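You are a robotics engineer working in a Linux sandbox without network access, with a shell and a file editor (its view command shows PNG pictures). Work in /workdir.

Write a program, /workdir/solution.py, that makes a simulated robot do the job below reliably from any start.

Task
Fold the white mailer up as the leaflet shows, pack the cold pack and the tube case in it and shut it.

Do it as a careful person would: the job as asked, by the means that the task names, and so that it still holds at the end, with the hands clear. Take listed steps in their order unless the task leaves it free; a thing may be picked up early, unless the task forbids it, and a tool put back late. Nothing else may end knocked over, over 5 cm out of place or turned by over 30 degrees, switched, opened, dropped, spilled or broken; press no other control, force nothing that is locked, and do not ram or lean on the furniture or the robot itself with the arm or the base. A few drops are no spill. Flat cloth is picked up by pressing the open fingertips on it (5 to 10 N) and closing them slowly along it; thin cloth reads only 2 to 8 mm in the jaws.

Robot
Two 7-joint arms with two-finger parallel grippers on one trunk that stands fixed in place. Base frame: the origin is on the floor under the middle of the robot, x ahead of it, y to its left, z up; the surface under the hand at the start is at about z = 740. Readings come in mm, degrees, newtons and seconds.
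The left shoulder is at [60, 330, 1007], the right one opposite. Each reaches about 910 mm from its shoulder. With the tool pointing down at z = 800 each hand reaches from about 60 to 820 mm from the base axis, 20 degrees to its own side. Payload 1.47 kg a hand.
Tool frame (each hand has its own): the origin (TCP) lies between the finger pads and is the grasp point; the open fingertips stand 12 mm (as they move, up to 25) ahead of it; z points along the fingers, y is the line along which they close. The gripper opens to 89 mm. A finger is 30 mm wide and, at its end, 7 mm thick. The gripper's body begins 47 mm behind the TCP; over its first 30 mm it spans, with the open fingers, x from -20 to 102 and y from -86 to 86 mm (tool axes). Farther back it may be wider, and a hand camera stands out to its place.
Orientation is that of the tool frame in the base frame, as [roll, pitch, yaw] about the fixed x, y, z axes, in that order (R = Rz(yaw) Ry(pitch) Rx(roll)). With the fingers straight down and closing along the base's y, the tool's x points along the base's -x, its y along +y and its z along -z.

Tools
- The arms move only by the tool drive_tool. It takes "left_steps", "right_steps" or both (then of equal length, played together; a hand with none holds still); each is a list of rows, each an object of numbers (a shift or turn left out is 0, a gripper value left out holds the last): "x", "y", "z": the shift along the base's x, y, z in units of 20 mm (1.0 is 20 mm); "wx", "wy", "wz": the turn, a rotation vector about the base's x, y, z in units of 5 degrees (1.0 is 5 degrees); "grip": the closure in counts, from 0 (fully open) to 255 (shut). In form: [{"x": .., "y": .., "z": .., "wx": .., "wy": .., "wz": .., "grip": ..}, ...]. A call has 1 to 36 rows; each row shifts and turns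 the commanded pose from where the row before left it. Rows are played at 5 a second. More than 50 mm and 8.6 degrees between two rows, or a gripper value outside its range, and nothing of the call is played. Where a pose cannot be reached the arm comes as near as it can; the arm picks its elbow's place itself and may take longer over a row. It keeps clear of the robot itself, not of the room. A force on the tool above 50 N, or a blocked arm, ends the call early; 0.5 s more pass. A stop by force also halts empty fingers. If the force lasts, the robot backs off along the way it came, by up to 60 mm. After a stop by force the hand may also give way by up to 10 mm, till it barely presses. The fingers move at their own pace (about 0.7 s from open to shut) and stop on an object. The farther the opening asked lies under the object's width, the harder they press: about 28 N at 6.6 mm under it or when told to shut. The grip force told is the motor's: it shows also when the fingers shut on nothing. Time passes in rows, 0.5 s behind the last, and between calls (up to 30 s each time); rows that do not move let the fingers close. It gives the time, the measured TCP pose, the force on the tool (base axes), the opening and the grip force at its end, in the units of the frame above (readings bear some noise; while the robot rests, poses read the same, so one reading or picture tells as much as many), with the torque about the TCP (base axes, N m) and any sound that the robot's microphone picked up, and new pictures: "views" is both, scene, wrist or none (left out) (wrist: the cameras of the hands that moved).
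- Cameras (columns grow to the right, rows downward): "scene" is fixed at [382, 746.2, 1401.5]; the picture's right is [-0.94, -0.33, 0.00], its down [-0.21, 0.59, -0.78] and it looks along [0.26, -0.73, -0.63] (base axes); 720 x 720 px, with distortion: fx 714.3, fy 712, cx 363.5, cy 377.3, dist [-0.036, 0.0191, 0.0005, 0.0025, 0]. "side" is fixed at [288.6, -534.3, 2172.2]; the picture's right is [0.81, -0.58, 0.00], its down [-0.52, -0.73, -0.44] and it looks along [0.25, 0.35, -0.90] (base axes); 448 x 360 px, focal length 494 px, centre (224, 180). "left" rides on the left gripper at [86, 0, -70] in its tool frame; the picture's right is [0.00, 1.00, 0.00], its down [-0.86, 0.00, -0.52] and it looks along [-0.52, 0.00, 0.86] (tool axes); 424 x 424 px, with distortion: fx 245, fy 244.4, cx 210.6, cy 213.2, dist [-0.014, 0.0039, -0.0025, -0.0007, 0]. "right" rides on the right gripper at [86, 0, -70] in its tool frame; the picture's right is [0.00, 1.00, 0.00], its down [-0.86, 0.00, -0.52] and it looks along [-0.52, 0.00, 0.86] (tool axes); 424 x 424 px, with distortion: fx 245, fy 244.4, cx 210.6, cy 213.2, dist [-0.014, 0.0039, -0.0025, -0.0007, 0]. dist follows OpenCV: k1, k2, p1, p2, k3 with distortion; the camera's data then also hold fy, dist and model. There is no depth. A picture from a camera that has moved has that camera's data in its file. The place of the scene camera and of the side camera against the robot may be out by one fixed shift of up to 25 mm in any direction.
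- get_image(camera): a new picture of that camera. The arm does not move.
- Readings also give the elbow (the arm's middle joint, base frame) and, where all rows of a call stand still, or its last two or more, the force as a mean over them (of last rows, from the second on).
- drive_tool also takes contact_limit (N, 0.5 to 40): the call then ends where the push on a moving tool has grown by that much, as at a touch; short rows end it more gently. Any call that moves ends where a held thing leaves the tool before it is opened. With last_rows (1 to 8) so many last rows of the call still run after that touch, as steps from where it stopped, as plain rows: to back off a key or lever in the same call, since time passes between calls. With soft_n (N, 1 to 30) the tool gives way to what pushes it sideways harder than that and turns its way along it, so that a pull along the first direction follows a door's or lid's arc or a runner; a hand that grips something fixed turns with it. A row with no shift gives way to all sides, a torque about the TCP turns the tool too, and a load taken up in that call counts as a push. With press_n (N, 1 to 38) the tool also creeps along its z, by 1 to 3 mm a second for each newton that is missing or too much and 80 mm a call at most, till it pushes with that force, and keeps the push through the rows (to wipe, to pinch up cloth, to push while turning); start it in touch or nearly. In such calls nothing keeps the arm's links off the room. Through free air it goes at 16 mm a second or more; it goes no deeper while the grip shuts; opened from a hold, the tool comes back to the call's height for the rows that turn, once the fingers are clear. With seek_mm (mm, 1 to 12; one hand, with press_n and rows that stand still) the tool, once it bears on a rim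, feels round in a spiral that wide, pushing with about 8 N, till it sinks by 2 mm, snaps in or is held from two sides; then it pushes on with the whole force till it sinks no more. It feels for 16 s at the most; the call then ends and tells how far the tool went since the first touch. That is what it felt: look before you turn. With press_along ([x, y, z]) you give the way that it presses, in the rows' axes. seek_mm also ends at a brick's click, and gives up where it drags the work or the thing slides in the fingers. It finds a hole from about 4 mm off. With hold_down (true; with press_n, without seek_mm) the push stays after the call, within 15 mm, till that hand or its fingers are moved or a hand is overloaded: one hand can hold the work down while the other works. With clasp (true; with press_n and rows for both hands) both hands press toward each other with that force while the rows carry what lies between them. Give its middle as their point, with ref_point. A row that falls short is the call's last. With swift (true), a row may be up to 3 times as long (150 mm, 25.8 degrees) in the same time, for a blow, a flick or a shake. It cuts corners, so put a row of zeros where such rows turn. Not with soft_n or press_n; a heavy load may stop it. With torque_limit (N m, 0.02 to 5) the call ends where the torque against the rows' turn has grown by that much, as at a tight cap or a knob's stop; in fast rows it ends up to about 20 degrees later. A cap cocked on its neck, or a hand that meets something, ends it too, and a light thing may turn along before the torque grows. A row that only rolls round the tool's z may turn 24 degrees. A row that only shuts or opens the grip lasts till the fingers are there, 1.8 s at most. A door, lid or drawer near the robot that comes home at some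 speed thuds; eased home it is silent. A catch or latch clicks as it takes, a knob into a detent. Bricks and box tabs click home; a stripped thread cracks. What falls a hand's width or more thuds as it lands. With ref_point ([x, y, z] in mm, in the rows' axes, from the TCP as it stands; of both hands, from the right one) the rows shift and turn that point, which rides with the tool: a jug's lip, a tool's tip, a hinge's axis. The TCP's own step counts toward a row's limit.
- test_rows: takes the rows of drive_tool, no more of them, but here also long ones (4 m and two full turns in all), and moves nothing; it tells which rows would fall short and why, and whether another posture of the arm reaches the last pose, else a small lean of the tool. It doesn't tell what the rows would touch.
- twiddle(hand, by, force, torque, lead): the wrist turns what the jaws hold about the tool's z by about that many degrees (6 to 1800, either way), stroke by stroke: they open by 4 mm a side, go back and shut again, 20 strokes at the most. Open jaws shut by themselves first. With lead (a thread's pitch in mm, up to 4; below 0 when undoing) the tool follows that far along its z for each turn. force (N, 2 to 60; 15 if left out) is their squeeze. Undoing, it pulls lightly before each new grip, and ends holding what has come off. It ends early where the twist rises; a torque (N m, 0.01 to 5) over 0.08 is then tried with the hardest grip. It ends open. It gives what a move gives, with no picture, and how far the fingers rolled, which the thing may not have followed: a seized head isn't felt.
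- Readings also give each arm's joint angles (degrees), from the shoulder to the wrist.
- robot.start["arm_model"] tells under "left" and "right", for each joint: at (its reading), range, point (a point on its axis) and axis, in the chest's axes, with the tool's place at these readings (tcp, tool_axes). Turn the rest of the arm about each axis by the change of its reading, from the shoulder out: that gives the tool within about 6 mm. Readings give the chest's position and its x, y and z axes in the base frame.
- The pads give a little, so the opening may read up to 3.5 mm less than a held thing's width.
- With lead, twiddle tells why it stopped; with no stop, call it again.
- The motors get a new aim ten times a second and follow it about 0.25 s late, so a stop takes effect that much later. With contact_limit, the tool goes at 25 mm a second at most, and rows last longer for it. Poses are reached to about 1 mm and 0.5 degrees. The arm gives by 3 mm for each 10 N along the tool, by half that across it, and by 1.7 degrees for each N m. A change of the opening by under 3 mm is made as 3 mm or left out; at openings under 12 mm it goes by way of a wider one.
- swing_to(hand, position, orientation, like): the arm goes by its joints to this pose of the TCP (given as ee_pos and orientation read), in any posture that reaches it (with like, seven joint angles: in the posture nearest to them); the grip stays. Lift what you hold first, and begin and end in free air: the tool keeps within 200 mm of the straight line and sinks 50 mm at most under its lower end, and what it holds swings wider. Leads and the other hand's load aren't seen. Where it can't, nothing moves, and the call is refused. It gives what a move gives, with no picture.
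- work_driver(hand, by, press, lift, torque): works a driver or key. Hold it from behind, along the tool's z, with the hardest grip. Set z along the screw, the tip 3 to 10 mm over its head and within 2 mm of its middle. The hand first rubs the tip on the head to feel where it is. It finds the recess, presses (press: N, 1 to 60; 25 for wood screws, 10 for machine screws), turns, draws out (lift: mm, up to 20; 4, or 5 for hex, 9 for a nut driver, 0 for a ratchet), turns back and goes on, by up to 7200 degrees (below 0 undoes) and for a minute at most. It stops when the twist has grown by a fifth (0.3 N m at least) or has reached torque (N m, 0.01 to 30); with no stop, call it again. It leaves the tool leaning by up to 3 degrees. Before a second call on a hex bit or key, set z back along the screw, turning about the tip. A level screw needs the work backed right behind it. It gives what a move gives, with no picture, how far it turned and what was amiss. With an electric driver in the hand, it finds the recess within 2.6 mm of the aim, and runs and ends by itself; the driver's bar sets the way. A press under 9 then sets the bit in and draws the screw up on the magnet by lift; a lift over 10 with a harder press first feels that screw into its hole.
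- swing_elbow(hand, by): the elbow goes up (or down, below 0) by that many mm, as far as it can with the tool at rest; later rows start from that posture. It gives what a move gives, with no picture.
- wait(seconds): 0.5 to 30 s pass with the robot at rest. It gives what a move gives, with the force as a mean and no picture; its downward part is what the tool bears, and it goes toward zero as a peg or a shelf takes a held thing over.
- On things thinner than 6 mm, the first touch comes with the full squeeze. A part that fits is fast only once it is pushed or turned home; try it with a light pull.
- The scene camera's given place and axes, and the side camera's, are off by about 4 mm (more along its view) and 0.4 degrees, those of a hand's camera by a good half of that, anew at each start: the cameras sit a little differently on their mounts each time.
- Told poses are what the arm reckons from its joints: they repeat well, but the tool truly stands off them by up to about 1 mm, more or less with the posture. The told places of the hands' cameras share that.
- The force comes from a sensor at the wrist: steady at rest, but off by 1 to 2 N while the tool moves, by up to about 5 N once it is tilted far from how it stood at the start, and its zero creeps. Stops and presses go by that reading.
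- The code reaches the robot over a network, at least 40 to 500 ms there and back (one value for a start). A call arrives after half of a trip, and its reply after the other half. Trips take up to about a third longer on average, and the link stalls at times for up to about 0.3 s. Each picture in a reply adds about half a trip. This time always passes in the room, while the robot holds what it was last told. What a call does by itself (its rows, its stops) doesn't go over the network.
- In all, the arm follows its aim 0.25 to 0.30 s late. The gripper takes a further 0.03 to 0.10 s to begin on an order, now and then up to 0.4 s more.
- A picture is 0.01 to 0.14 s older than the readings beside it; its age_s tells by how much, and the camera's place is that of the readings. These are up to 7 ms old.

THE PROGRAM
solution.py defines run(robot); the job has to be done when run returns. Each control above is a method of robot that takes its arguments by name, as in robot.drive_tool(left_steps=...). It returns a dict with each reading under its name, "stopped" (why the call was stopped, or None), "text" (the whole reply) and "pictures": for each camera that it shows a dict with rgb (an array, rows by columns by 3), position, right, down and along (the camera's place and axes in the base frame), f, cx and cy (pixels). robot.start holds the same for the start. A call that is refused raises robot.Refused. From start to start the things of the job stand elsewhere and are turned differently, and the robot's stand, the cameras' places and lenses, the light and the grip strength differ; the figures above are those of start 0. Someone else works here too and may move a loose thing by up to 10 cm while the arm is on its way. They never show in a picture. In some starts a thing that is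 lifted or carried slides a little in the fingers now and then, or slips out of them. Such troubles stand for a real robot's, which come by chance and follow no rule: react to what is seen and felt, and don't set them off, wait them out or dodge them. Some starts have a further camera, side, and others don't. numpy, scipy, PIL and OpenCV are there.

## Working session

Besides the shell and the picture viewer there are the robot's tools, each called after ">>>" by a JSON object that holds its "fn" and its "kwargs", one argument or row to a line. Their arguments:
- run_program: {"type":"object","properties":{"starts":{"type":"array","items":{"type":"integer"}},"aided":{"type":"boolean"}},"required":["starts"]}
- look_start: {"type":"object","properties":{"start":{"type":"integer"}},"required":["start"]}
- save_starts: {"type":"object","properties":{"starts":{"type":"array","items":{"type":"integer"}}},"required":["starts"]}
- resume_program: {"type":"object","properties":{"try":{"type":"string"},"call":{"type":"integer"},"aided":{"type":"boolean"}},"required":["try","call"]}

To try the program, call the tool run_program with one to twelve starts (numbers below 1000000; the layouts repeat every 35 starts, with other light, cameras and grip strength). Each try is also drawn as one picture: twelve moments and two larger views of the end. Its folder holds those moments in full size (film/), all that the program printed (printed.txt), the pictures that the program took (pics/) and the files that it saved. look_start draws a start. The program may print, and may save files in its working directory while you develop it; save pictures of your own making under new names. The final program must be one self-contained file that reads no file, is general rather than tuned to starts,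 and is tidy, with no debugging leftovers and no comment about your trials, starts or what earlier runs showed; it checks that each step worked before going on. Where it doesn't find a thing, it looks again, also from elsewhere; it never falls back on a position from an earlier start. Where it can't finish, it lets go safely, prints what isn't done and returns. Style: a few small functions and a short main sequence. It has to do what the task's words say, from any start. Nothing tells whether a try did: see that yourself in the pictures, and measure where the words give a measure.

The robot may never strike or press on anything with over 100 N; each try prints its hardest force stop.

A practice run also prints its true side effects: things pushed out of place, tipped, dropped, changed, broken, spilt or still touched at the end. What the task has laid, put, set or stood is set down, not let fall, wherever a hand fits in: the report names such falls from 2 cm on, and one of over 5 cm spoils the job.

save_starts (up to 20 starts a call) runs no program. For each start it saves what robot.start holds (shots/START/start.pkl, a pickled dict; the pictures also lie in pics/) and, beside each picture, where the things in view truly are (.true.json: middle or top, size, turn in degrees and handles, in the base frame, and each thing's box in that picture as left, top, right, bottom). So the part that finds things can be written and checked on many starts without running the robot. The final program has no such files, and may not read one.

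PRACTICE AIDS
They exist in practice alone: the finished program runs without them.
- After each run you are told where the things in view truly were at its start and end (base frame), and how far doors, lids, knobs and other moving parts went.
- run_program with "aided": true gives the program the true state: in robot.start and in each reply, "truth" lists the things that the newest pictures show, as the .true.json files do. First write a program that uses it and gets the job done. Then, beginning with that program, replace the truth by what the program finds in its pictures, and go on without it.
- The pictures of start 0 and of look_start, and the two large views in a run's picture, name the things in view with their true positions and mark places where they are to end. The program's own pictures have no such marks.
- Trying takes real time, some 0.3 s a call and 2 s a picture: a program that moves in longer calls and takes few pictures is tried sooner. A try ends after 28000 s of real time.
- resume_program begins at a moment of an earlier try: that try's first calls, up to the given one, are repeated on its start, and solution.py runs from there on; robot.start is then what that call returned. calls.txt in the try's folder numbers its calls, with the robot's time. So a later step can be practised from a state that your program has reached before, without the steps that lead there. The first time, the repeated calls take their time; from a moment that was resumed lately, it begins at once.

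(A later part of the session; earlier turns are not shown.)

```bash
cd /workdir; ls; wc -l w/sol.py
```

```text
pics
runs
shots
solution.py
start0
w
1259 w/sol.py
```

```bash
cd /workdir; sed -n 1,420p w/sol.py
```

```text
"""Folds the flat mailer, packs the cold pack and the tube case in it and shuts the lid.

Mailer axes: u along the long walls, v from the front wall to the lid, z up from the table.
A side is 1 for the left hand and -1 for the right; once the lid faces the robot, u * side is that hand's end.
Lengths are in mm, angles in degrees, forces in N.
"""
import contextlib
import copy
import re
from typing import NamedTuple

import cv2
import numpy as np
from scipy.ndimage import distance_transform_edt, map_coordinates
from scipy.spatial.transform import Rotation

TABLE = 740.0
BEAM = 162.0  # the front of the robot's own cross-beam, whose top is level with the table
CARD = 3.0
TABS = 2
TIP = 24.0
FULL_GAP = 88.8
SIDES = {1: 'left', -1: 'right'}
ITEMS = {'cold pack': (104, 55, 17), 'tube case': (125, 48, 22)}
ROUNDING = (3, 2.8, 4.5)
HINGE = np.array((54, 64.3))  # v and z of the lid's crease
X, Y, Z = np.eye(3)


class Trouble(Exception):
    """A step did not turn out as it should."""


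def require(condition, otherwise):
    if not condition:
        raise Trouble(otherwise)


# ---------------------------------------------------------------- geometry

def vec(*a):
    return np.array(a, float)


def sin(a):
    return np.sin(np.radians(a))


def cos(a):
    return np.cos(np.radians(a))


def wrap(a):
    return (a + 180) % 360 - 180


def turn(axis, angle):
    x, y, z = axis
    k = vec((0, -z, y), (z, 0, -x), (-y, x, 0))
    return np.eye(3) + sin(angle) * k + (1 - cos(angle)) * k @ k


def from_rotvec(w):
    return Rotation.from_rotvec(np.radians(w)).as_matrix()


def to_rotvec(R):
    return np.degrees(Rotation.from_matrix(R).as_rotvec())


def pointing(fingers, camera):
    return np.c_[camera, np.cross(fingers, camera), fingers]


def tool(side, lean=0, ahead=0, camera=0):
    """Fingers down, the camera swung from ahead toward the hand's own side, the body leaned outward and ahead."""
    return turn(Y, ahead) @ turn(X, -side * lean) @ pointing(-Z, vec(cos(camera), side * sin(camera), 0))


class Frame:
    """A place and heading on the table."""

    def __init__(self, x, y, yaw):
        self.x, self.y, self.yaw = x, y, yaw
        self.origin, self.R = vec(x, y, TABLE), turn(Z, yaw)

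    def __call__(self, u, v, z):
        return self.origin + self.along(u, v, z)

    def along(self, u, v, z=0):
        return self.R @ vec(u, v, z)

    def local(self, point):
        return (point - self.origin) @ self.R

    def tool(self, side, lean=0, ahead=0, camera=0):
        return turn(Z, self.yaw - 90) @ tool(side, lean, ahead, camera)

    def toward(self, other, steps):
        change = vec(other.x - self.x, other.y - self.y, wrap(other.yaw - self.yaw))
        return [Frame(*(vec(self.x, self.y, self.yaw) + change * f)) for f in np.linspace(0, 1, steps + 1)]


def blank_panels():
    """name -> (parent, point on its crease, outward direction, outline), as the blank lies flat."""
    def mirrored(points, su, sv=1):
        return [(su * u, sv * v) for u, v in points]

    def strip(half, a, b):
        return [(-half, a), (half, a), (half, b), (-half, b)]

    flap = [(77, 221.5), (77, 260), (74, 268.5), (67.5, 275), (59, 278)]
    ear = [(90, 56.5), (138.7, 56.5), (138.7, 98), (115, 114), (90, 114)]
    wing = [(82, 119), (100, 124), (120, 140), (135, 162), (135, 197), (82, 215)]
    roll = (('outer wall', 93.2, 156.4, 55, 55), ('wall top', 156.4, 163.1, 51, 51),
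            ('inner wall', 163.1, 223.3, 51, 48.5))
    panels = {
        'floor': (None, None, None, strip(93, -54, 54)),
        'front wall': ('floor', (0, -54), (0, -1), strip(90, -54, -116.5)),
        'back wall': ('floor', (0, 54), (0, 1), strip(90, 54, 116.8)),
        'lid': ('back wall', (0, 116.8), (0, 1), strip(82, 116.8, 221.5)),
        'flap': ('lid', (0, 221.5), (0, 1), flap + mirrored(flap, -1)),
    }
    for s, side in SIDES.items():
        panels[f'{side} front ear'] = 'front wall', (90 * s, 0), (s, 0), mirrored(ear, s, -1)
        panels[f'{side} back ear'] = 'back wall', (90 * s, 0), (s, 0), mirrored(ear, s)
        panels[f'{side} wing'] = 'lid', (82 * s, 0), (s, 0), mirrored(wing, s)
        parent = 'floor'
        for part, a, b, wide, narrow in roll:
            outline = [(a, wide), (b, narrow), (b, -narrow), (a, -wide)]
            panels[f'{side} {part}'] = parent, (a * s, 0), (s, 0), mirrored(outline, s)
            parent = f'{side} {part}'
    return panels


PANELS = blank_panels()


def slabs(frame, angles):
    """The corners of both faces of every panel in the base frame, with the creases at these angles."""
    poses, corners = {}, []
    for name, (parent, crease, out, outline) in PANELS.items():
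        R, t = poses.get(parent, (frame.R, frame(0, 0, CARD / 2)))
        if angles.get(name):
            Q, p = turn((out[1], -out[0], 0), angles[name]), vec(*crease, 0)
            R, t = R @ Q, t + R @ (p - Q @ p)
        poses[name] = R, t
        middle = np.array(outline) @ R[:, :2].T + t
        corners.append(np.r_[middle - R[:, 2] * CARD / 2, middle + R[:, 2] * CARD / 2])
    return corners


def block(middle, R, size):
    signs = [(a, b, c) for a in (-1, 1) for b in (-1, 1) for c in (-1, 1)]
    return middle + (np.array(signs) * size / 2) @ R.T


# ---------------------------------------------------------------- vision

CELL = 4
GRID = np.stack(np.meshgrid(np.arange(120, 1040, CELL), np.arange(-780, 820, CELL), [TABLE], indexing='ij'), -1)[:, :, 0]


def paint(canvas, pixels):
    hull = cv2.convexHull(np.clip(pixels, -4000, 4000).astype(np.float32))
    cv2.fillConvexPoly(canvas, np.round(hull * 16).astype(np.int32), 1, shift=4)


def cells(points):
    """Column and row in GRID of points."""
    return ((points - GRID[0, 0]) / CELL)[..., 1::-1]


def balanced(rgb):
    """Brightness and the shares of red, green and blue, with the cast taken out by the green table's known colour."""
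    def split(rgb):
        return rgb.mean(2), *(rgb.transpose(2, 0, 1) / (rgb.mean(2) + 10))

    rgb = cv2.GaussianBlur(np.asarray(rgb, np.float32), (0, 0), 0.7)
    light, r, g, b = split(rgb)
    tint = cv2.blur(g - (r + b) / 2, (5, 5)) * (light > 55)
    return split(rgb * vec(126, 152, 138) / np.median(rgb[tint > np.percentile(tint, 95) - 0.06], 0))


class Picture:
    """A hand camera's picture with its geometry and with how much each pixel looks like table, floor or card."""

    def __init__(self, camera, data, error):
        self.camera, self.error = camera, error
        self.position = np.array(data['position'], float)
        self.axes = np.array([data['right'], data['down'], data['along']], float)
        self.focal, self.centre = vec(data['f'], data.get('fy', data['f'])), vec(data['cx'], data['cy'])
        self.dist = np.array(data.get('dist', np.zeros(5)), float)
        light, r, g, b = balanced(data['rgb'])
        green = g - (r + b) / 2
        black = light < np.where(cv2.blur(green, (3, 3)) > 0.09, 26, 42)
        gripper = black | (np.arange(len(light))[:, None] > self.centre[1] + 0.62 * self.focal[1])
        self.table = np.clip(green / 0.135, 0, 1) * ~gripper
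        self.ground = np.where(gripper, np.nan, np.maximum(self.table, np.clip((b - r - 0.1) / 0.2, 0, 1)))
        self.card = np.nan_to_num(1 - self.ground) * (light > 90) * (r - b < 0.25)
        self.colours = {'cold pack': (g - r > 0.3) & (b - g > 0.22) & ~gripper,
                        'tube case': (r - g > 0.35) & (g - b > 0.2) & ~gripper}

    def project(self, points):
        """Pixels of points; error is how far the camera is off its told pose (shift and turn, own axes)."""
        p = ((points - self.position) @ self.axes.T - self.error[:3]) @ from_rotvec(self.error[3:])
        flat = p[..., :2] / np.maximum(p[..., 2:], 15)
        near = np.clip(flat, -1.1, 1.1)
        k1, k2, p1, p2, k3 = self.dist
        r = (near ** 2).sum(-1, keepdims=True)
        bent = flat * (1 + r * (k1 + r * (k2 + r * k3))) + 2 * near * (near @ vec(p2, p1))[..., None] + r * vec(p2, p1)
        return bent * self.focal + self.centre

    def sample(self, layer, pixels, outside=0.0):
        return map_coordinates(layer.astype(np.float32), [pixels[..., 1], pixels[..., 0]], order=1, cval=outside)

    def from_above(self, layer, height=0):
        return self.sample(layer, self.project(GRID + Z * height))

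    def cover(self, solids):
        mask = np.zeros(self.table.shape, np.uint8)
        for corners in solids:
            paint(mask, self.project(corners))
        return mask

    def silhouette(self, solids):
        """Points along the outline of convex solids, each as a share t of the way from corner i to corner j."""
        corners, first = np.concatenate(solids), np.cumsum([0] + [len(s) for s in solids])
        pixels = np.clip(self.project(corners), -4000, 4000).astype(np.float32)
        hulls = [cv2.convexHull(pixels[a:b], returnPoints=False)[:, 0] + a for a, b in zip(first, first[1:])]
        i, j = np.concatenate(hulls), np.concatenate([np.roll(hull, -1) for hull in hulls])
        counts = np.minimum(np.linalg.norm(pixels[j] - pixels[i], axis=1) // 4, 200).astype(int)
        t = np.concatenate([(np.arange(n) + 0.5) / max(n, 1) for n in counts])[:, None]
        i, j = np.repeat(i, counts), np.repeat(j, counts)
        at, edge = self.project(corners[i] * (1 - t) + corners[j] * t), pixels[j] - pixels[i]
        normal = edge[:, ::-1] * (1, -1) / np.linalg.norm(edge, axis=1, keepdims=True)
        beyond = at[:, None] + vec(2, 4, 6)[:, None] * normal[:, None]
        free = self.sample(self.cover(solids), beyond, 1).sum(1) < 0.2
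        return [a[free] for a in (i, j, t, at, normal)]

    def match(self, solids, reach):
        """Those silhouette points where the ground begins within reach pixels, and where it does."""
        i, j, t, at, normal = self.silhouette(solids)
        offsets = np.arange(-reach - 4, reach + 5)
        profiles = self.sample(self.ground, at[:, None] + offsets[:, None] * normal[:, None], np.nan)
        windows = np.lib.stride_tricks.sliding_window_view(profiles, 9, axis=1)
        step = np.nan_to_num(windows[..., 5:].mean(-1) - windows[..., :4].mean(-1))
        best = np.argmax(step - 0.3 * np.abs(offsets[4:-4]) / (reach + 1), axis=1)
        window = windows[np.arange(len(best)), best]
        low, high = window[:, :2].mean(1), window[:, -2:].mean(1)
        share = np.clip((window[:, 2:7] - low[:, None]) / np.maximum(high - low, 0.1)[:, None], 0, 1)
        found = at + normal * (offsets[4:-4][best] + 2.5 - share.sum(1))[:, None]
        good = (high - low > 0.33) & (high > 0.7) & np.isfinite(found[:, 0])
        return [a[good] for a in (i, j, t, normal, found)]


def fit(model, guess, spread, pictures, reaches=(16, 12, 8, 4, 3)):
    """Adjusts guess till the silhouettes of the solids model(guess) lie on those in the pictures.

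    Returns the values, their uncertainties and how many silhouette points agree with them.
    """
    guess, spread = np.array(guess, float), np.array(spread, float)
    values = guess.copy()

    def misses(values):
        corners = np.concatenate(model(values))
        return np.concatenate([((p.project(corners[i] * (1 - t) + corners[j] * t) - found) * normal).sum(1)
                               for p, (i, j, t, normal, found) in zip(pictures, matches)])

    for reach in reaches:
        solids = model(values)
        matches = [p.match(solids, reach) for p in pictures]
        miss, step = misses(values), np.zeros(len(values))
        J = np.stack([(misses(values + d) - miss) / 0.05 for d in np.eye(len(values)) * 0.05], 1)
        for scale in reach / vec(1, 2, 3, 3):
            weight = 0.25 / (1 + ((miss + J @ step) / scale) ** 2) ** 2
            H = J.T @ (J * weight[:, None]) + np.diag(spread ** -2)
            step = np.linalg.solve(H, (guess - values) / spread ** 2 - J.T @ (weight * miss))
        values = values + step
    return values, np.sqrt(np.diag(np.linalg.inv(H))), int((np.abs(misses(values)) < 1.5).sum())


def bare_share(pictures, solids, apart_from=(), layer='table'):
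    """How much of what these solids would hide is seen to be bare."""
    shown = []
    for p in pictures:
        inside = cv2.erode(p.cover(solids), np.ones((3, 3))) > cv2.dilate(p.cover(apart_from), np.ones((3, 3)))
        shown.append(getattr(p, layer)[inside] > 0.7)
    shown = np.concatenate(shown)
    return shown.sum() / max(shown.size, 30)


def search(pictures, near, angles, span):
    """The place and heading that explain the card in the pictures best, within span degrees and 4 mm for each."""
    too_far = np.linalg.norm(GRID - near.origin, axis=2) > 4 * span
    views = [(p.position, p.from_above(p.card - p.table)) for p in pictures]
    best_score, best = -np.inf, None
    for yaw in near.yaw + np.arange(-span, span, 4):
        score, solids = -10.0 * too_far, slabs(Frame(near.x, near.y, yaw), angles)
        for eye, view in views:
            shape = np.zeros((181, 181), np.float32)
            for corners in solids:
                shadow = eye + (corners - eye) * (TABLE - eye[2]) / (corners[:, 2:] - eye[2])
                paint(shape, cells(shadow) - cells(near.origin) + 90)
            rim = cv2.dilate(shape, np.ones((15, 15))) - shape
            score = score + cv2.filter2D(view, -1, shape / shape.sum() - 0.7 * rim / rim.sum(),
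                                         borderType=cv2.BORDER_CONSTANT)
        if score.max() > best_score:
            best_score, best = score.max(), Frame(*GRID[np.unravel_index(score.argmax(), score.shape)][:2], yaw)
    return best


def table_edge(pictures):
    """The x of the table's front edge."""
    table = np.max([p.from_above(p.table) for p in pictures], 0)
    table = table[:, np.abs(GRID[0, :, 1]) < 450]
    begins = np.argmax(cv2.blur(table, (1, 7)) > 0.8, 0)
    row = int(np.percentile(begins[begins > 8], 25))
    clear = table[row - 8:row + 3, np.abs(begins - row) <= 1]
    low, high = np.median(clear[:2]), np.median(clear[-2:])
    return GRID[row + 2, 0, 0] + CELL * (0.5 - np.median(np.clip((clear - low) / (high - low), 0, 1).sum(0)))


def fit_item(picture, name, placed, guess, spread):
    """Fits the item to the patch of its colour; placed(values) gives its middle and its axes."""
    def model(values):
        return [block(*placed(values), vec(*ITEMS[name]) - ROUNDING)]

    near = cv2.dilate(picture.cover(model(guess)), np.ones((41, 41)))
    patch = cv2.morphologyEx(picture.colours[name] * near, cv2.MORPH_OPEN, np.ones((2, 2)), anchor=(0, 0))
    patch = picture.colours[name] * cv2.dilate(patch, np.ones((3, 3)))
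    require(patch.sum() > 30, f'the {name} is not where it should be')
    mask = np.zeros(patch.shape, np.float32)
    paint(mask, np.argwhere(patch)[:, ::-1])
    picture = copy.copy(picture)
    picture.ground = picture.ground * 0 + 1 - cv2.GaussianBlur(mask, (0, 0), 0.7)
    return fit(model, guess, spread, [picture], (20, 12, 6, 4))[0]


def find_item(pictures, name, edge, level=0):
    """Where the item lies, level above the table, by the picture that shows most of it; None if none does."""
    length, width, height = ITEMS[name]
    seen = []
    for p in pictures:
        patch = (p.from_above(p.colours[name], level + height) > 0.3) & (GRID[..., 0] > edge - 30)
        patch = cv2.morphologyEx(patch.astype(np.uint8), cv2.MORPH_CLOSE, np.ones((5, 5)))
        for outline in cv2.findContours(patch, cv2.RETR_EXTERNAL, cv2.CHAIN_APPROX_NONE)[0]:
            (x, y), (a, b), yaw = cv2.minAreaRect(GRID[outline[:, 0, 1], outline[:, 0, 0], :2].astype(np.float32))
            misfit = abs(max(a, b) - length) + abs(min(a, b) - width)
            if misfit < 70:
                seen.append((misfit, (x, y, yaw + 90 * (b > a)), p))
    if not seen:
        return None
    _, guess, picture = min(seen, key=lambda s: s[0])
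    return Frame(*fit_item(picture, name, lambda v: (vec(v[0], v[1], TABLE + level + height / 2), turn(Z, v[2])),
                           guess, (8, 8, 6)))


# ---------------------------------------------------------------- motion

class Pose(NamedTuple):
    """Where the shut fingertips would be, the tool's axes, and the opening (None keeps it)."""
    tip: np.ndarray
    R: np.ndarray
    gap: float = None

    def moved(self, by):
        return self._replace(tip=self.tip + by)


def fingertips(point, R, gap):
    """The pose that has the middle between the fingertips at point; they draw back as they open."""
    return Pose(point + R[:, 2] * (54.7 - np.sqrt(55 ** 2 - (gap / 2 - 8.9) ** 2)), R, gap)


def resting(point, R):
    """The pose in which the lowest corner of the shut fingertips is level with point."""
    return Pose(point + Z * (15 * abs(R[2, 0]) + 7 * abs(R[2, 1])), R, 0)


class Link:
    """The robot, its latest readings and the count of the clicks it has heard."""

    def __init__(self, robot):
        self.robot, self.readings, self.clicks = robot, dict(robot.start), 0

    def call(self, control, **arguments):
        try:
            reply = getattr(self.robot, control)(**arguments)
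        except self.robot.Refused as refusal:
            raise Trouble(refusal) from refusal
        self.readings.update(reply)
        self.clicks += ' '.join(re.findall(r'heard:.*', reply['text'])).count('click')
        return reply


class Hand:
    def __init__(self, link, side):
        self.link, self.side, self.name = link, side, SIDES[side]
        self.shoulder = vec(60, 330 * side, TABLE)
        self.camera_error = np.zeros(6)
        self.resync()

    def read(self, what):
        return np.array(self.link.readings[f'{self.name}_{what}'], float)

    def grips(self, width):
        return max(width - 4, 1) < self.read('grip_width') < width + 2.5 and self.read('grasp_force') > 8

    def resync(self):
        """Takes the measured pose as the commanded one."""
        R = Rotation.from_euler('xyz', self.read('orientation'), degrees=True).as_matrix()
        self.aim = Pose(self.read('ee_pos') + R[:, 2] * TIP, R)

    def go(self, *poses, **options):
        return drive({self: poses}, **options)

    def shift(self, by, **options):
        return self.go(self.aim.moved(by), **options)
```

```bash
cd /workdir; sed -n 420,830p w/sol.py
```

```text
    def set_gap(self, gap):
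        self.go(self.aim._replace(gap=gap), rows=5)

    def bear_down(self, force):
        self.go(self.aim, rows=5, press_n=force, hold_down=True, press_along=[0, 0, -1])

    def swing(self, pose, lean=0, camera=0, flipped=False):
        """Goes to pose with the elbow up; a flipped wrist leaves more room close to the shoulder."""
        away = pose.tip - self.shoulder
        inward = np.degrees(np.arctan2(-self.side * away[1], away[0]))
        like = vec(inward, 0, 0, 125, 1.3 * lean, 60, inward + camera - 1.3 * lean)
        if flipped:
            like[4:] = like[4] - 180, -like[5], like[6] + 180
        try:
            reply = self.link.call(
                'swing_to', hand=self.name, position=(pose.tip - pose.R[:, 2] * TIP).tolist(), like=like.tolist(),
                orientation=Rotation.from_matrix(pose.R).as_euler('xyz', degrees=True).tolist())
        except Trouble:
            self.go(pose)
            return
        self.resync()
        require(not reply['stopped'], reply['stopped'])
        self.aim = pose._replace(gap=None)

    def reaching(self, point, R):
        """R, leaned toward the shoulder by as much as it takes to reach point."""
        away = (point - self.shoulder) * (1, 1, 0)
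        far = np.linalg.norm(away)
        reach = 707 - (point[2] - TABLE + 47) ** 2 / 1250
        return turn(np.cross(away / far, Z), np.clip((far - reach) / 4.4, 0, 35)) @ R

    def within_reach(self, pose):
        return pose._replace(R=self.reaching(pose.tip, pose.R))

    def picture(self):
        return Picture(self.name, self.link.call('get_image', camera=self.name)['pictures'][self.name], self.camera_error)


def in_between(paths, step, rows):
    """Splits each hand's path into poses one row apart, in step with the other hand's."""
    ways = {hand: [hand.aim] for hand in paths}
    for targets in zip(*paths.values()):
        legs = [(way, way[-1], target, to_rotvec(target.R @ way[-1].R.T)) for way, target in zip(ways.values(), targets)]
        n = max(max(np.linalg.norm(b.tip - a.tip) / step, np.linalg.norm(w) / 8) for _, a, b, w in legs)
        for f in np.linspace(0, 1, max(rows, int(np.ceil(n - 1e-6))) + 1)[1:]:
            for way, a, b, w in legs:
                way.append(Pose(a.tip + (b.tip - a.tip) * f, from_rotvec(w * f) @ a.R, b.gap))
    return {hand: way[1:] for hand, way in ways.items()}


def row(a, b):
    shift = b.tip - a.tip - (b.R - a.R)[:, 2] * TIP
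    values = dict(zip(('x', 'y', 'z', 'wx', 'wy', 'wz'), np.r_[shift / 20, to_rotvec(b.R @ a.R.T) / 5].tolist()))
    if b.gap is not None:
        values['grip'] = int(round(255 * (1 - b.gap / FULL_GAP)))
    return values


def drive(paths, step=40, rows=1, carrying=False, **options):
    """Moves hands along their paths, at most step a row; tells whether a touch that was asked for ended it."""
    ways = in_between(paths, step, rows)
    while any(ways.values()):
        steps = {f'{hand.name}_steps': [row(a, b) for a, b in zip([hand.aim] + way, way[:36])]
                 for hand, way in ways.items()}
        reply = next(iter(ways)).link.call('drive_tool', **steps, **options)
        stop, short = reply['stopped'] or '', re.search(r'.*out of reach.*', reply['text'])
        played = int(re.search(r'row (\d+)', stop).group(1)) - 1 if 'left the tool' in stop else 36
        for hand, way in ways.items():
            hand.aim = way[:36][-1]._replace(gap=None)
            if stop or short:
                hand.resync()
            del way[:played]
        require(not short, short and short.group())
        if 'as much as was asked' in stop:
            return True
        require(not stop or 'left the tool' in stop and not carrying, stop)
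    return False


# ---------------------------------------------------------------- keeping track of the mailer

class Job:
    """What is known of the table and the mailer, and which hand holds the front wall."""

    def __init__(self, robot):
        self.link = Link(robot)
        self.hands = {side: Hand(self.link, side) for side in SIDES}
        self.box, self.edge, self.lid_side, self.holder = Frame(560, 0, 0), None, None, None
        self.folds = {name: (0, 1) for name in PANELS if name != 'floor'}
        self.angles = dict.fromkeys(self.folds, 0)
        self.pictures, self.bent_from, self.rolled = [], {}, set()

    def expect(self, name, angle, spread):
        if abs(angle - self.folds[name][0]) > 10:
            self.bent_from[name] = self.folds[name][0], angle
        self.folds[name] = angle, spread

    def cramped(self):
        return self.edge < BEAM + 160

    def wait(self, seconds):
        self.link.call('wait', seconds=seconds)

    def free_hands(self):
        return [hand for hand in self.hands.values() if hand is not self.holder]


def overview(job, x=560):
    """Pictures of the whole table from high up."""
    for hand in sorted(job.hands.values(), key=lambda h: h.side * h.aim.tip[1]):
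        hand.swing(Pose(vec(x, 300 * hand.side, TABLE + 320), tool(hand.side, ahead=-20)))
    drive({hand: [hand.aim._replace(gap=0)] for hand in job.hands.values()}, rows=4)
    return [hand.picture() for hand in job.hands.values()]


def viewpoint(job, hand, back=30):
    """From the hand's own side; higher and closer once the side walls no longer stand out."""
    back, aside, height, lean = (60, 145, 270, 22) if len(job.rolled) == 2 else (back, 200, 200, 10)
    place = vec(job.box.x - back, job.box.y + aside * hand.side, TABLE + height)
    return Pose(place, tool(hand.side, lean, camera=90), 0)


def fit_mailer(pictures, box, folds, slack):
    """How much of the pictures the refitted mailer explains (0 if it does not fit), its place and its creases."""
    def model(values):
        return slabs(Frame(*values[:3]), dict(zip(folds, values[3:])))

    angles, spreads = zip(*folds.values())
    values, doubt, support = fit(model, (box.x, box.y, box.yaw, *angles), (slack, slack, slack / 2, *spreads), pictures)
    solids = model(values)
    in_view = sum(np.isfinite(p.sample(p.ground, p.silhouette(solids)[3], np.nan)).sum() for p in pictures)
    good = support > max(35, 0.4 * in_view) and max(doubt[:3] * (1, 1, 2)) < 2.5 and bare_share(pictures, solids) < 0.03
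    explained = sum(np.nansum(p.cover(solids) * (1 - 5 * p.ground)) for p in pictures)
    return max(explained, 1) * good, Frame(*values[:3]), dict(zip(folds, values[3:]))


def locate(job, pictures, slack=15, span=0, unsure=False):
    """Refits the mailer and tells whether it was found.

    With a span it is searched for first. If unsure, the latest folds may have come only part
    of the way.
    """
    found = []
    for share in np.linspace(1, 0, 5 if unsure and job.bent_from else 1):
        partly = {n: (a + share * (b - a), 10) for n, (a, b) in job.bent_from.items() if share < 1}
        folds = {**job.folds, **partly}
        box = search(pictures, job.box, {n: a for n, (a, _) in folds.items()}, span) if span else job.box
        score, box, angles = fit_mailer(pictures, box, folds, slack)
        found.append((score * (0.98 if partly else 1), box, angles, partly))
    score, box, angles, partly = max(found, key=lambda f: f[0])
    if score:
        job.box, job.angles, job.pictures = box, angles, pictures
        job.folds.update({name: (angles[name], 10) for name in partly})
    return score > 0


def look(job, hands=None, back=30, slack=15, unsure=False):
    """Takes the free hands to their viewpoints and locates the mailer anew; returns how far it has moved."""
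    hands, last = hands or job.free_hands(), job.box
    drive({hand: [viewpoint(job, hand, back)] for hand in hands})
    pictures = [hand.picture() for hand in hands]
    require(any(locate(job, pictures, slack, span, unsure) for span in (0, 48)), 'the mailer does not look as it should')
    return np.linalg.norm(job.box.origin - last.origin) + 1.5 * abs(wrap(job.box.yaw - last.yaw))


def find_mailer(job):
    """Searches the whole table from high up, from further places if need be, and then looks from close by."""
    pictures = []
    for x in (560, 440, 640):
        pictures += overview(job, x)
        if locate(job, pictures, span=56 if job.lid_side else 180, unsure=True):
            look(job, unsure=True)
            return pictures + job.pictures
    raise Trouble('the mailer is not to be seen')


def survey(job):
    """Finds the blank and the table's edge, and corrects the hand cameras by their views of the blank."""
    def model(values):
        for hand, error in zip(job.hands.values(), values[3:].reshape(2, 6)):
            hand.camera_error[:] = error
        return slabs(Frame(*values[:3]), {})

    pictures = find_mailer(job)
    values, _, _ = fit(model, [job.box.x, job.box.y, job.box.yaw] + [0] * 12,
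                       [10, 10, 5] + 2 * [2, 2, 3.5, 0.3, 0.3, 0.3], pictures, (8, 4, 3, 3))
    job.box, job.edge, job.pictures = Frame(*values[:3]), table_edge(pictures), pictures
    job.lid_side = 1 if cos(job.box.yaw) > 0 else -1


def require_angle(job, name, low, high):
    require(low < job.angles[name] < high, f'the {name} stands at {job.angles[name]:.0f} degrees')


def require_past(job, name, angle, pictures, share=0.5):
    """The table or the floor has to show where the panel would be if it had stopped at that angle."""
    stopped = slabs(job.box, {**job.angles, name: angle})[list(PANELS).index(name)]
    require(bare_share(pictures, [stopped], slabs(job.box, job.angles), 'ground') > share, f'the {name} is not folded')


# ---------------------------------------------------------------- items

def grasp_heading(hand, item):
    """The camera's swing with which the jaws close across the item."""
    return wrap(2 * (item.yaw * hand.side - 45)) / 2 + 45


def over_item(hand, item, height):
    return hand.within_reach(Pose(item(0, 0, height), tool(hand.side, camera=grasp_heading(hand, item)), FULL_GAP))


def spot_item(job, name, pictures):
    """Finds an item in these pictures, or else from high up."""
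    item = find_item(pictures, name, job.edge)
    for x in (560, 660, 440):
        item = item or find_item(overview(job, x), name, job.edge)
    require(item, f'the {name} is not to be seen')
    return item


def require_at(job, hand, name, place, tolerance):
    item = find_item([hand.picture()], name, job.edge)
    require(item and np.linalg.norm(item.origin - place) < tolerance, f'the {name} is not under the hand')


def pick(job, hand, name, item):
    """Looks at the item from close by, grips it across its width and lifts it a little; returns where it lay."""
    width = ITEMS[name][1]
    hand.swing(over_item(hand, item, 190), camera=grasp_heading(hand, item))
    for _ in range(4):
        hand.go(over_item(hand, item, 110), rows=4)
        last, item = item, find_item([hand.picture()], name, job.edge)
        require(item, f'the {name} is not where it was')
        if np.linalg.norm(item.origin - last.origin) < 15:
            break
    R = over_item(hand, item, 24).R
    grip = fingertips(item(0, 0, 8), R, width)._replace(gap=width + 24)
    hand.go(grip.moved(-R[:, 2] * 30)._replace(gap=FULL_GAP))
    require_at(job, hand, name, item.origin, 18)
    hand.go(grip.moved(-R[:, 2] * 26), rows=2)
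    require(not hand.go(grip, step=5, contact_limit=10), f'the fingers meet something at the {name}')
    hand.set_gap(width - 8)
    require(hand.grips(width), f'the {name} is not in the jaws')
    hand.shift(Z * 16, step=8, carrying=True)
    return item


def in_hand(hand, name):
    """The held item's middle and axes in the tool's frame, seen by the hand's own camera."""
    def held(values):
        return vec(values[0], 0, values[1]), turn(Y, values[2])

    def placed(values):
        middle, axes = held(values)
        return hand.aim.tip + hand.aim.R @ middle, hand.aim.R @ axes

    picture = hand.picture()
    require(hand.grips(ITEMS[name][1]), f'the {name} has slipped out')
    return held(fit_item(picture, name, placed, (0, 5 - ITEMS[name][2] / 2, 0), (12, 4, 8)))


def holding_at(place, level, name, held, R):
    """The pose that has the held item flat at place, level above the table; R is the upright tool to turn from."""
    middle, axes = held
    R = R @ axes.T
    return Pose(place + Z * (level + ITEMS[name][2] / 2) - R @ middle, R)


def work_area(job):
    """The cells that the blank and the lowered hands will pass over."""
    frames = [job.box]
    while next_place(frames[-1], job) and len(frames) < 60:
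        frames += frames[-1].toward(next_place(frames[-1], job), 4)
    bench = bench_place(job)
    area = np.zeros(GRID.shape[:2], np.uint8)
    for frame in frames:
        paint(area, cells(np.concatenate(slabs(frame, {}))))
    for frame in frames[-1].toward(bench, 8):
        paint(area, cells(block(frame.origin, frame.R, (450, 130, 0))))
    paint(area, cells(block(bench(0, -25, 0), bench.R, (730, 50, 0))))
    paint(area, cells(block(bench.origin, bench.R, (460, 230, 0))))
    return area


def set_aside(job, name, side, survey_pictures):
    """Moves the item to the nearest free place on the table if it lies in the way of the folding."""
    hand, item = job.hands[side], spot_item(job, name, survey_pictures)
    footprint = np.zeros(GRID.shape[:2], np.uint8)
    paint(footprint, cells(block(item.origin, item.R, ITEMS[name])))
    to_work = distance_transform_edt(work_area(job) == 0) * CELL
    if to_work[footprint > 0].min() > 25:
        return
    bare = np.max([p.from_above(p.table) for p in survey_pictures], 0) > 0.6
    to_rim = distance_transform_edt(bare | (cv2.dilate(footprint, np.ones((15, 15))) > 0)) * CELL
    reach = np.linalg.norm(GRID - hand.shoulder, axis=2)
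    score = np.minimum(np.minimum(to_work - 30, to_rim - 10), 70) - 0.02 * np.linalg.norm(GRID - item.origin, axis=2)
    score -= 0.15 * np.maximum(reach - 620, 0)
    score[(reach < 280) | (reach > 695) | (GRID[..., 1] * side < 200)] = -np.inf
    place = GRID[np.unravel_index(score.argmax(), score.shape)]
    item = pick(job, hand, name, item)
    hand.shift(place - item.origin, step=25, carrying=True)
    upright = tool(side, camera=grasp_heading(hand, item))
    hand.go(holding_at(place, -1, name, in_hand(hand, name), upright), step=4, contact_limit=5)
    hand.set_gap(ITEMS[name][1] + 20)
    hand.go(hand.aim.moved(Z * 30), hand.within_reach(hand.aim.moved(Z * 110)))
    require_at(job, hand, name, place, 25)
    hand.go(hand.within_reach(hand.aim.moved(Z * 90)))


# ---------------------------------------------------------------- laying the blank and raising its long walls

def next_place(box, job):
    """Where the next stroke is to take the blank, or None once it lies right.

    It is to lie with its lid to one side and a corner of its front wall and of its flap over the table's edge,
    so that a finger gets under them. The overhanging side wall droops, so it either stays short of the beam or
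    slides onto it in one stroke, askew, while the table still bears it.
    """
    crossing = job.cramped() and box.x > BEAM + 215
    angle = wrap(90 - (101 if crossing else 86.5) * job.lid_side - box.yaw)
    x = job.edge + 32 if job.cramped() else max(job.edge + 32, BEAM + 227)
    if abs(angle) > 21 or crossing and abs(box.x - job.edge - 125) > 16:
        x = job.edge + 125
    shift = vec(x - box.x, -55 * job.lid_side - box.y)
    if abs(angle) < 1.4 and abs(shift[0]) < 5 and abs(shift[1]) < 25:
        return None
    shift *= 65 / max(np.linalg.norm(shift), 65)
    return Frame(box.x + shift[0], box.y + shift[1], box.yaw + np.clip(angle, -48, 48))


def bench_place(job):
    """Where the box stands for the rest of the work: the lid toward the robot, an end toward each hand."""
    return Frame(max(job.edge + 70, 460), 0, 90)


def stroke(job, goal):
    """Drags the blank toward goal under a fingertip of each hand; the blank lags behind them."""
    box = job.box
    shift, angle = (goal.origin - box.origin) / 0.72, wrap(goal.yaw - box.yaw) / 0.58
    shares = np.linspace(0, 1, max(2, int(abs(angle) / 6) + 1) + 1)
    turns = [turn(Z, angle * (f - 0.5)) for f in shares]
    ways = {hand: np.array([box(0, 18, CARD) + shift * (f - 0.2) + Q @ Y * 95 * side for f, Q in zip(shares, turns)])
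            for side, hand in job.hands.items()}
    inward = X * max(0, job.edge + 30 - min(way[:, 0].min() for way in ways.values()))
    paths = {hand: [resting(p, hand.reaching(p, Q @ tool(hand.side, 10))) for p, Q in zip(way + inward, turns)]
             for hand, way in ways.items()}
    drive({hand: [path[0].moved(Z * z) for z in (70, 9, 0)] for hand, path in paths.items()})
    press = dict(press_n=5, press_along=[0, 0, -1])
    drive({hand: path[:1] for hand, path in paths.items()}, rows=4, **press)
    drive({hand: path[1:] for hand, path in paths.items()}, step=6, contact_limit=25, **press)
    drive({hand: [hand.aim.moved(Z * 70)] for hand in paths})
    for hand in paths:
        hand.resync()
    job.box = goal


def lay_blank(job):
    for hand in job.hands.values():
        hand.swing(viewpoint(job, hand), 10, 90)
    for _ in range(14):
        look(job, slack=30)
        goal = next_place(job.box, job)
        if goal is None:
            return
        stroke(job, goal)
    raise Trouble('the blank does not come to lie at the edge')


def behind_panel(box, crease, out, angle, length, lane):
    """The shut fingers, leaned outward, as they bear a panel of this length at angle; lane is along its crease."""
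    def heading(a):
        return box.along(*out) * cos(a) + Z * sin(a)

    hinge = box(*(vec(*crease) + np.abs(out[::-1]) * lane), CARD / 2)
    panel, inward, body, back = heading(angle), heading(angle + 90), heading(50), heading(140)
    if angle < 50:
        tip = hinge + length * panel - 13 * back - 28 * body
    else:
        corners = [a * back + b * body for a, b in ((7, 0), (13, 8), (-7, 0), (-13, 8))]
        tip = hinge + (length - 20) * panel - max(corners, key=lambda c: c @ inward)
    across = np.cross(Z, heading(0))
    return Pose(tip - inward * CARD / 2, pointing(-body, across * np.sign(across[0])), 0)


def sweep(box, crease, out, *keys):
    """The poses of behind_panel through keys of (angle, length, lane)."""
    filled = [vec(*keys[0])]
    for a, b in zip(np.array(keys), np.array(keys[1:])):
        filled += list(np.linspace(a, b, int(np.ceil(max(np.abs(b - a) / (5, 20, 20)))) + 1)[1:])
    return [behind_panel(box, crease, out, *key) for key in filled]


def pin_floor(job, hand, u, v, lean):
    """Holds the blank down with a fingertip and has the other hand see that it lies where it did."""
    pose = resting(job.box(u, v, CARD), tool(hand.side, lean))
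    hand.go(pose.moved(job.box.along(0, -33, 90)), pose.moved(job.box.along(0, -33, 10)), pose.moved(Z * 10))
    hand.go(pose, step=5)
    hand.bear_down(20)
    require(look(job, [job.hands[-hand.side]]) < 10, 'the blank has been moved')


def lift_off(hand, height, back=0):
    hand.go(hand.aim.moved(Z * 15), hand.aim.moved(Z * height - hand.aim.R[:, 2] * back), step=25)
    hand.resync()


def overfold(job, hand, end, length, beside, there, back):
    """Comes under a long wall's free edge, bends it far past upright and lets it take the set.

    The finger goes through the angles of beside outside the table's edge, and then through the keys of there and back.
```

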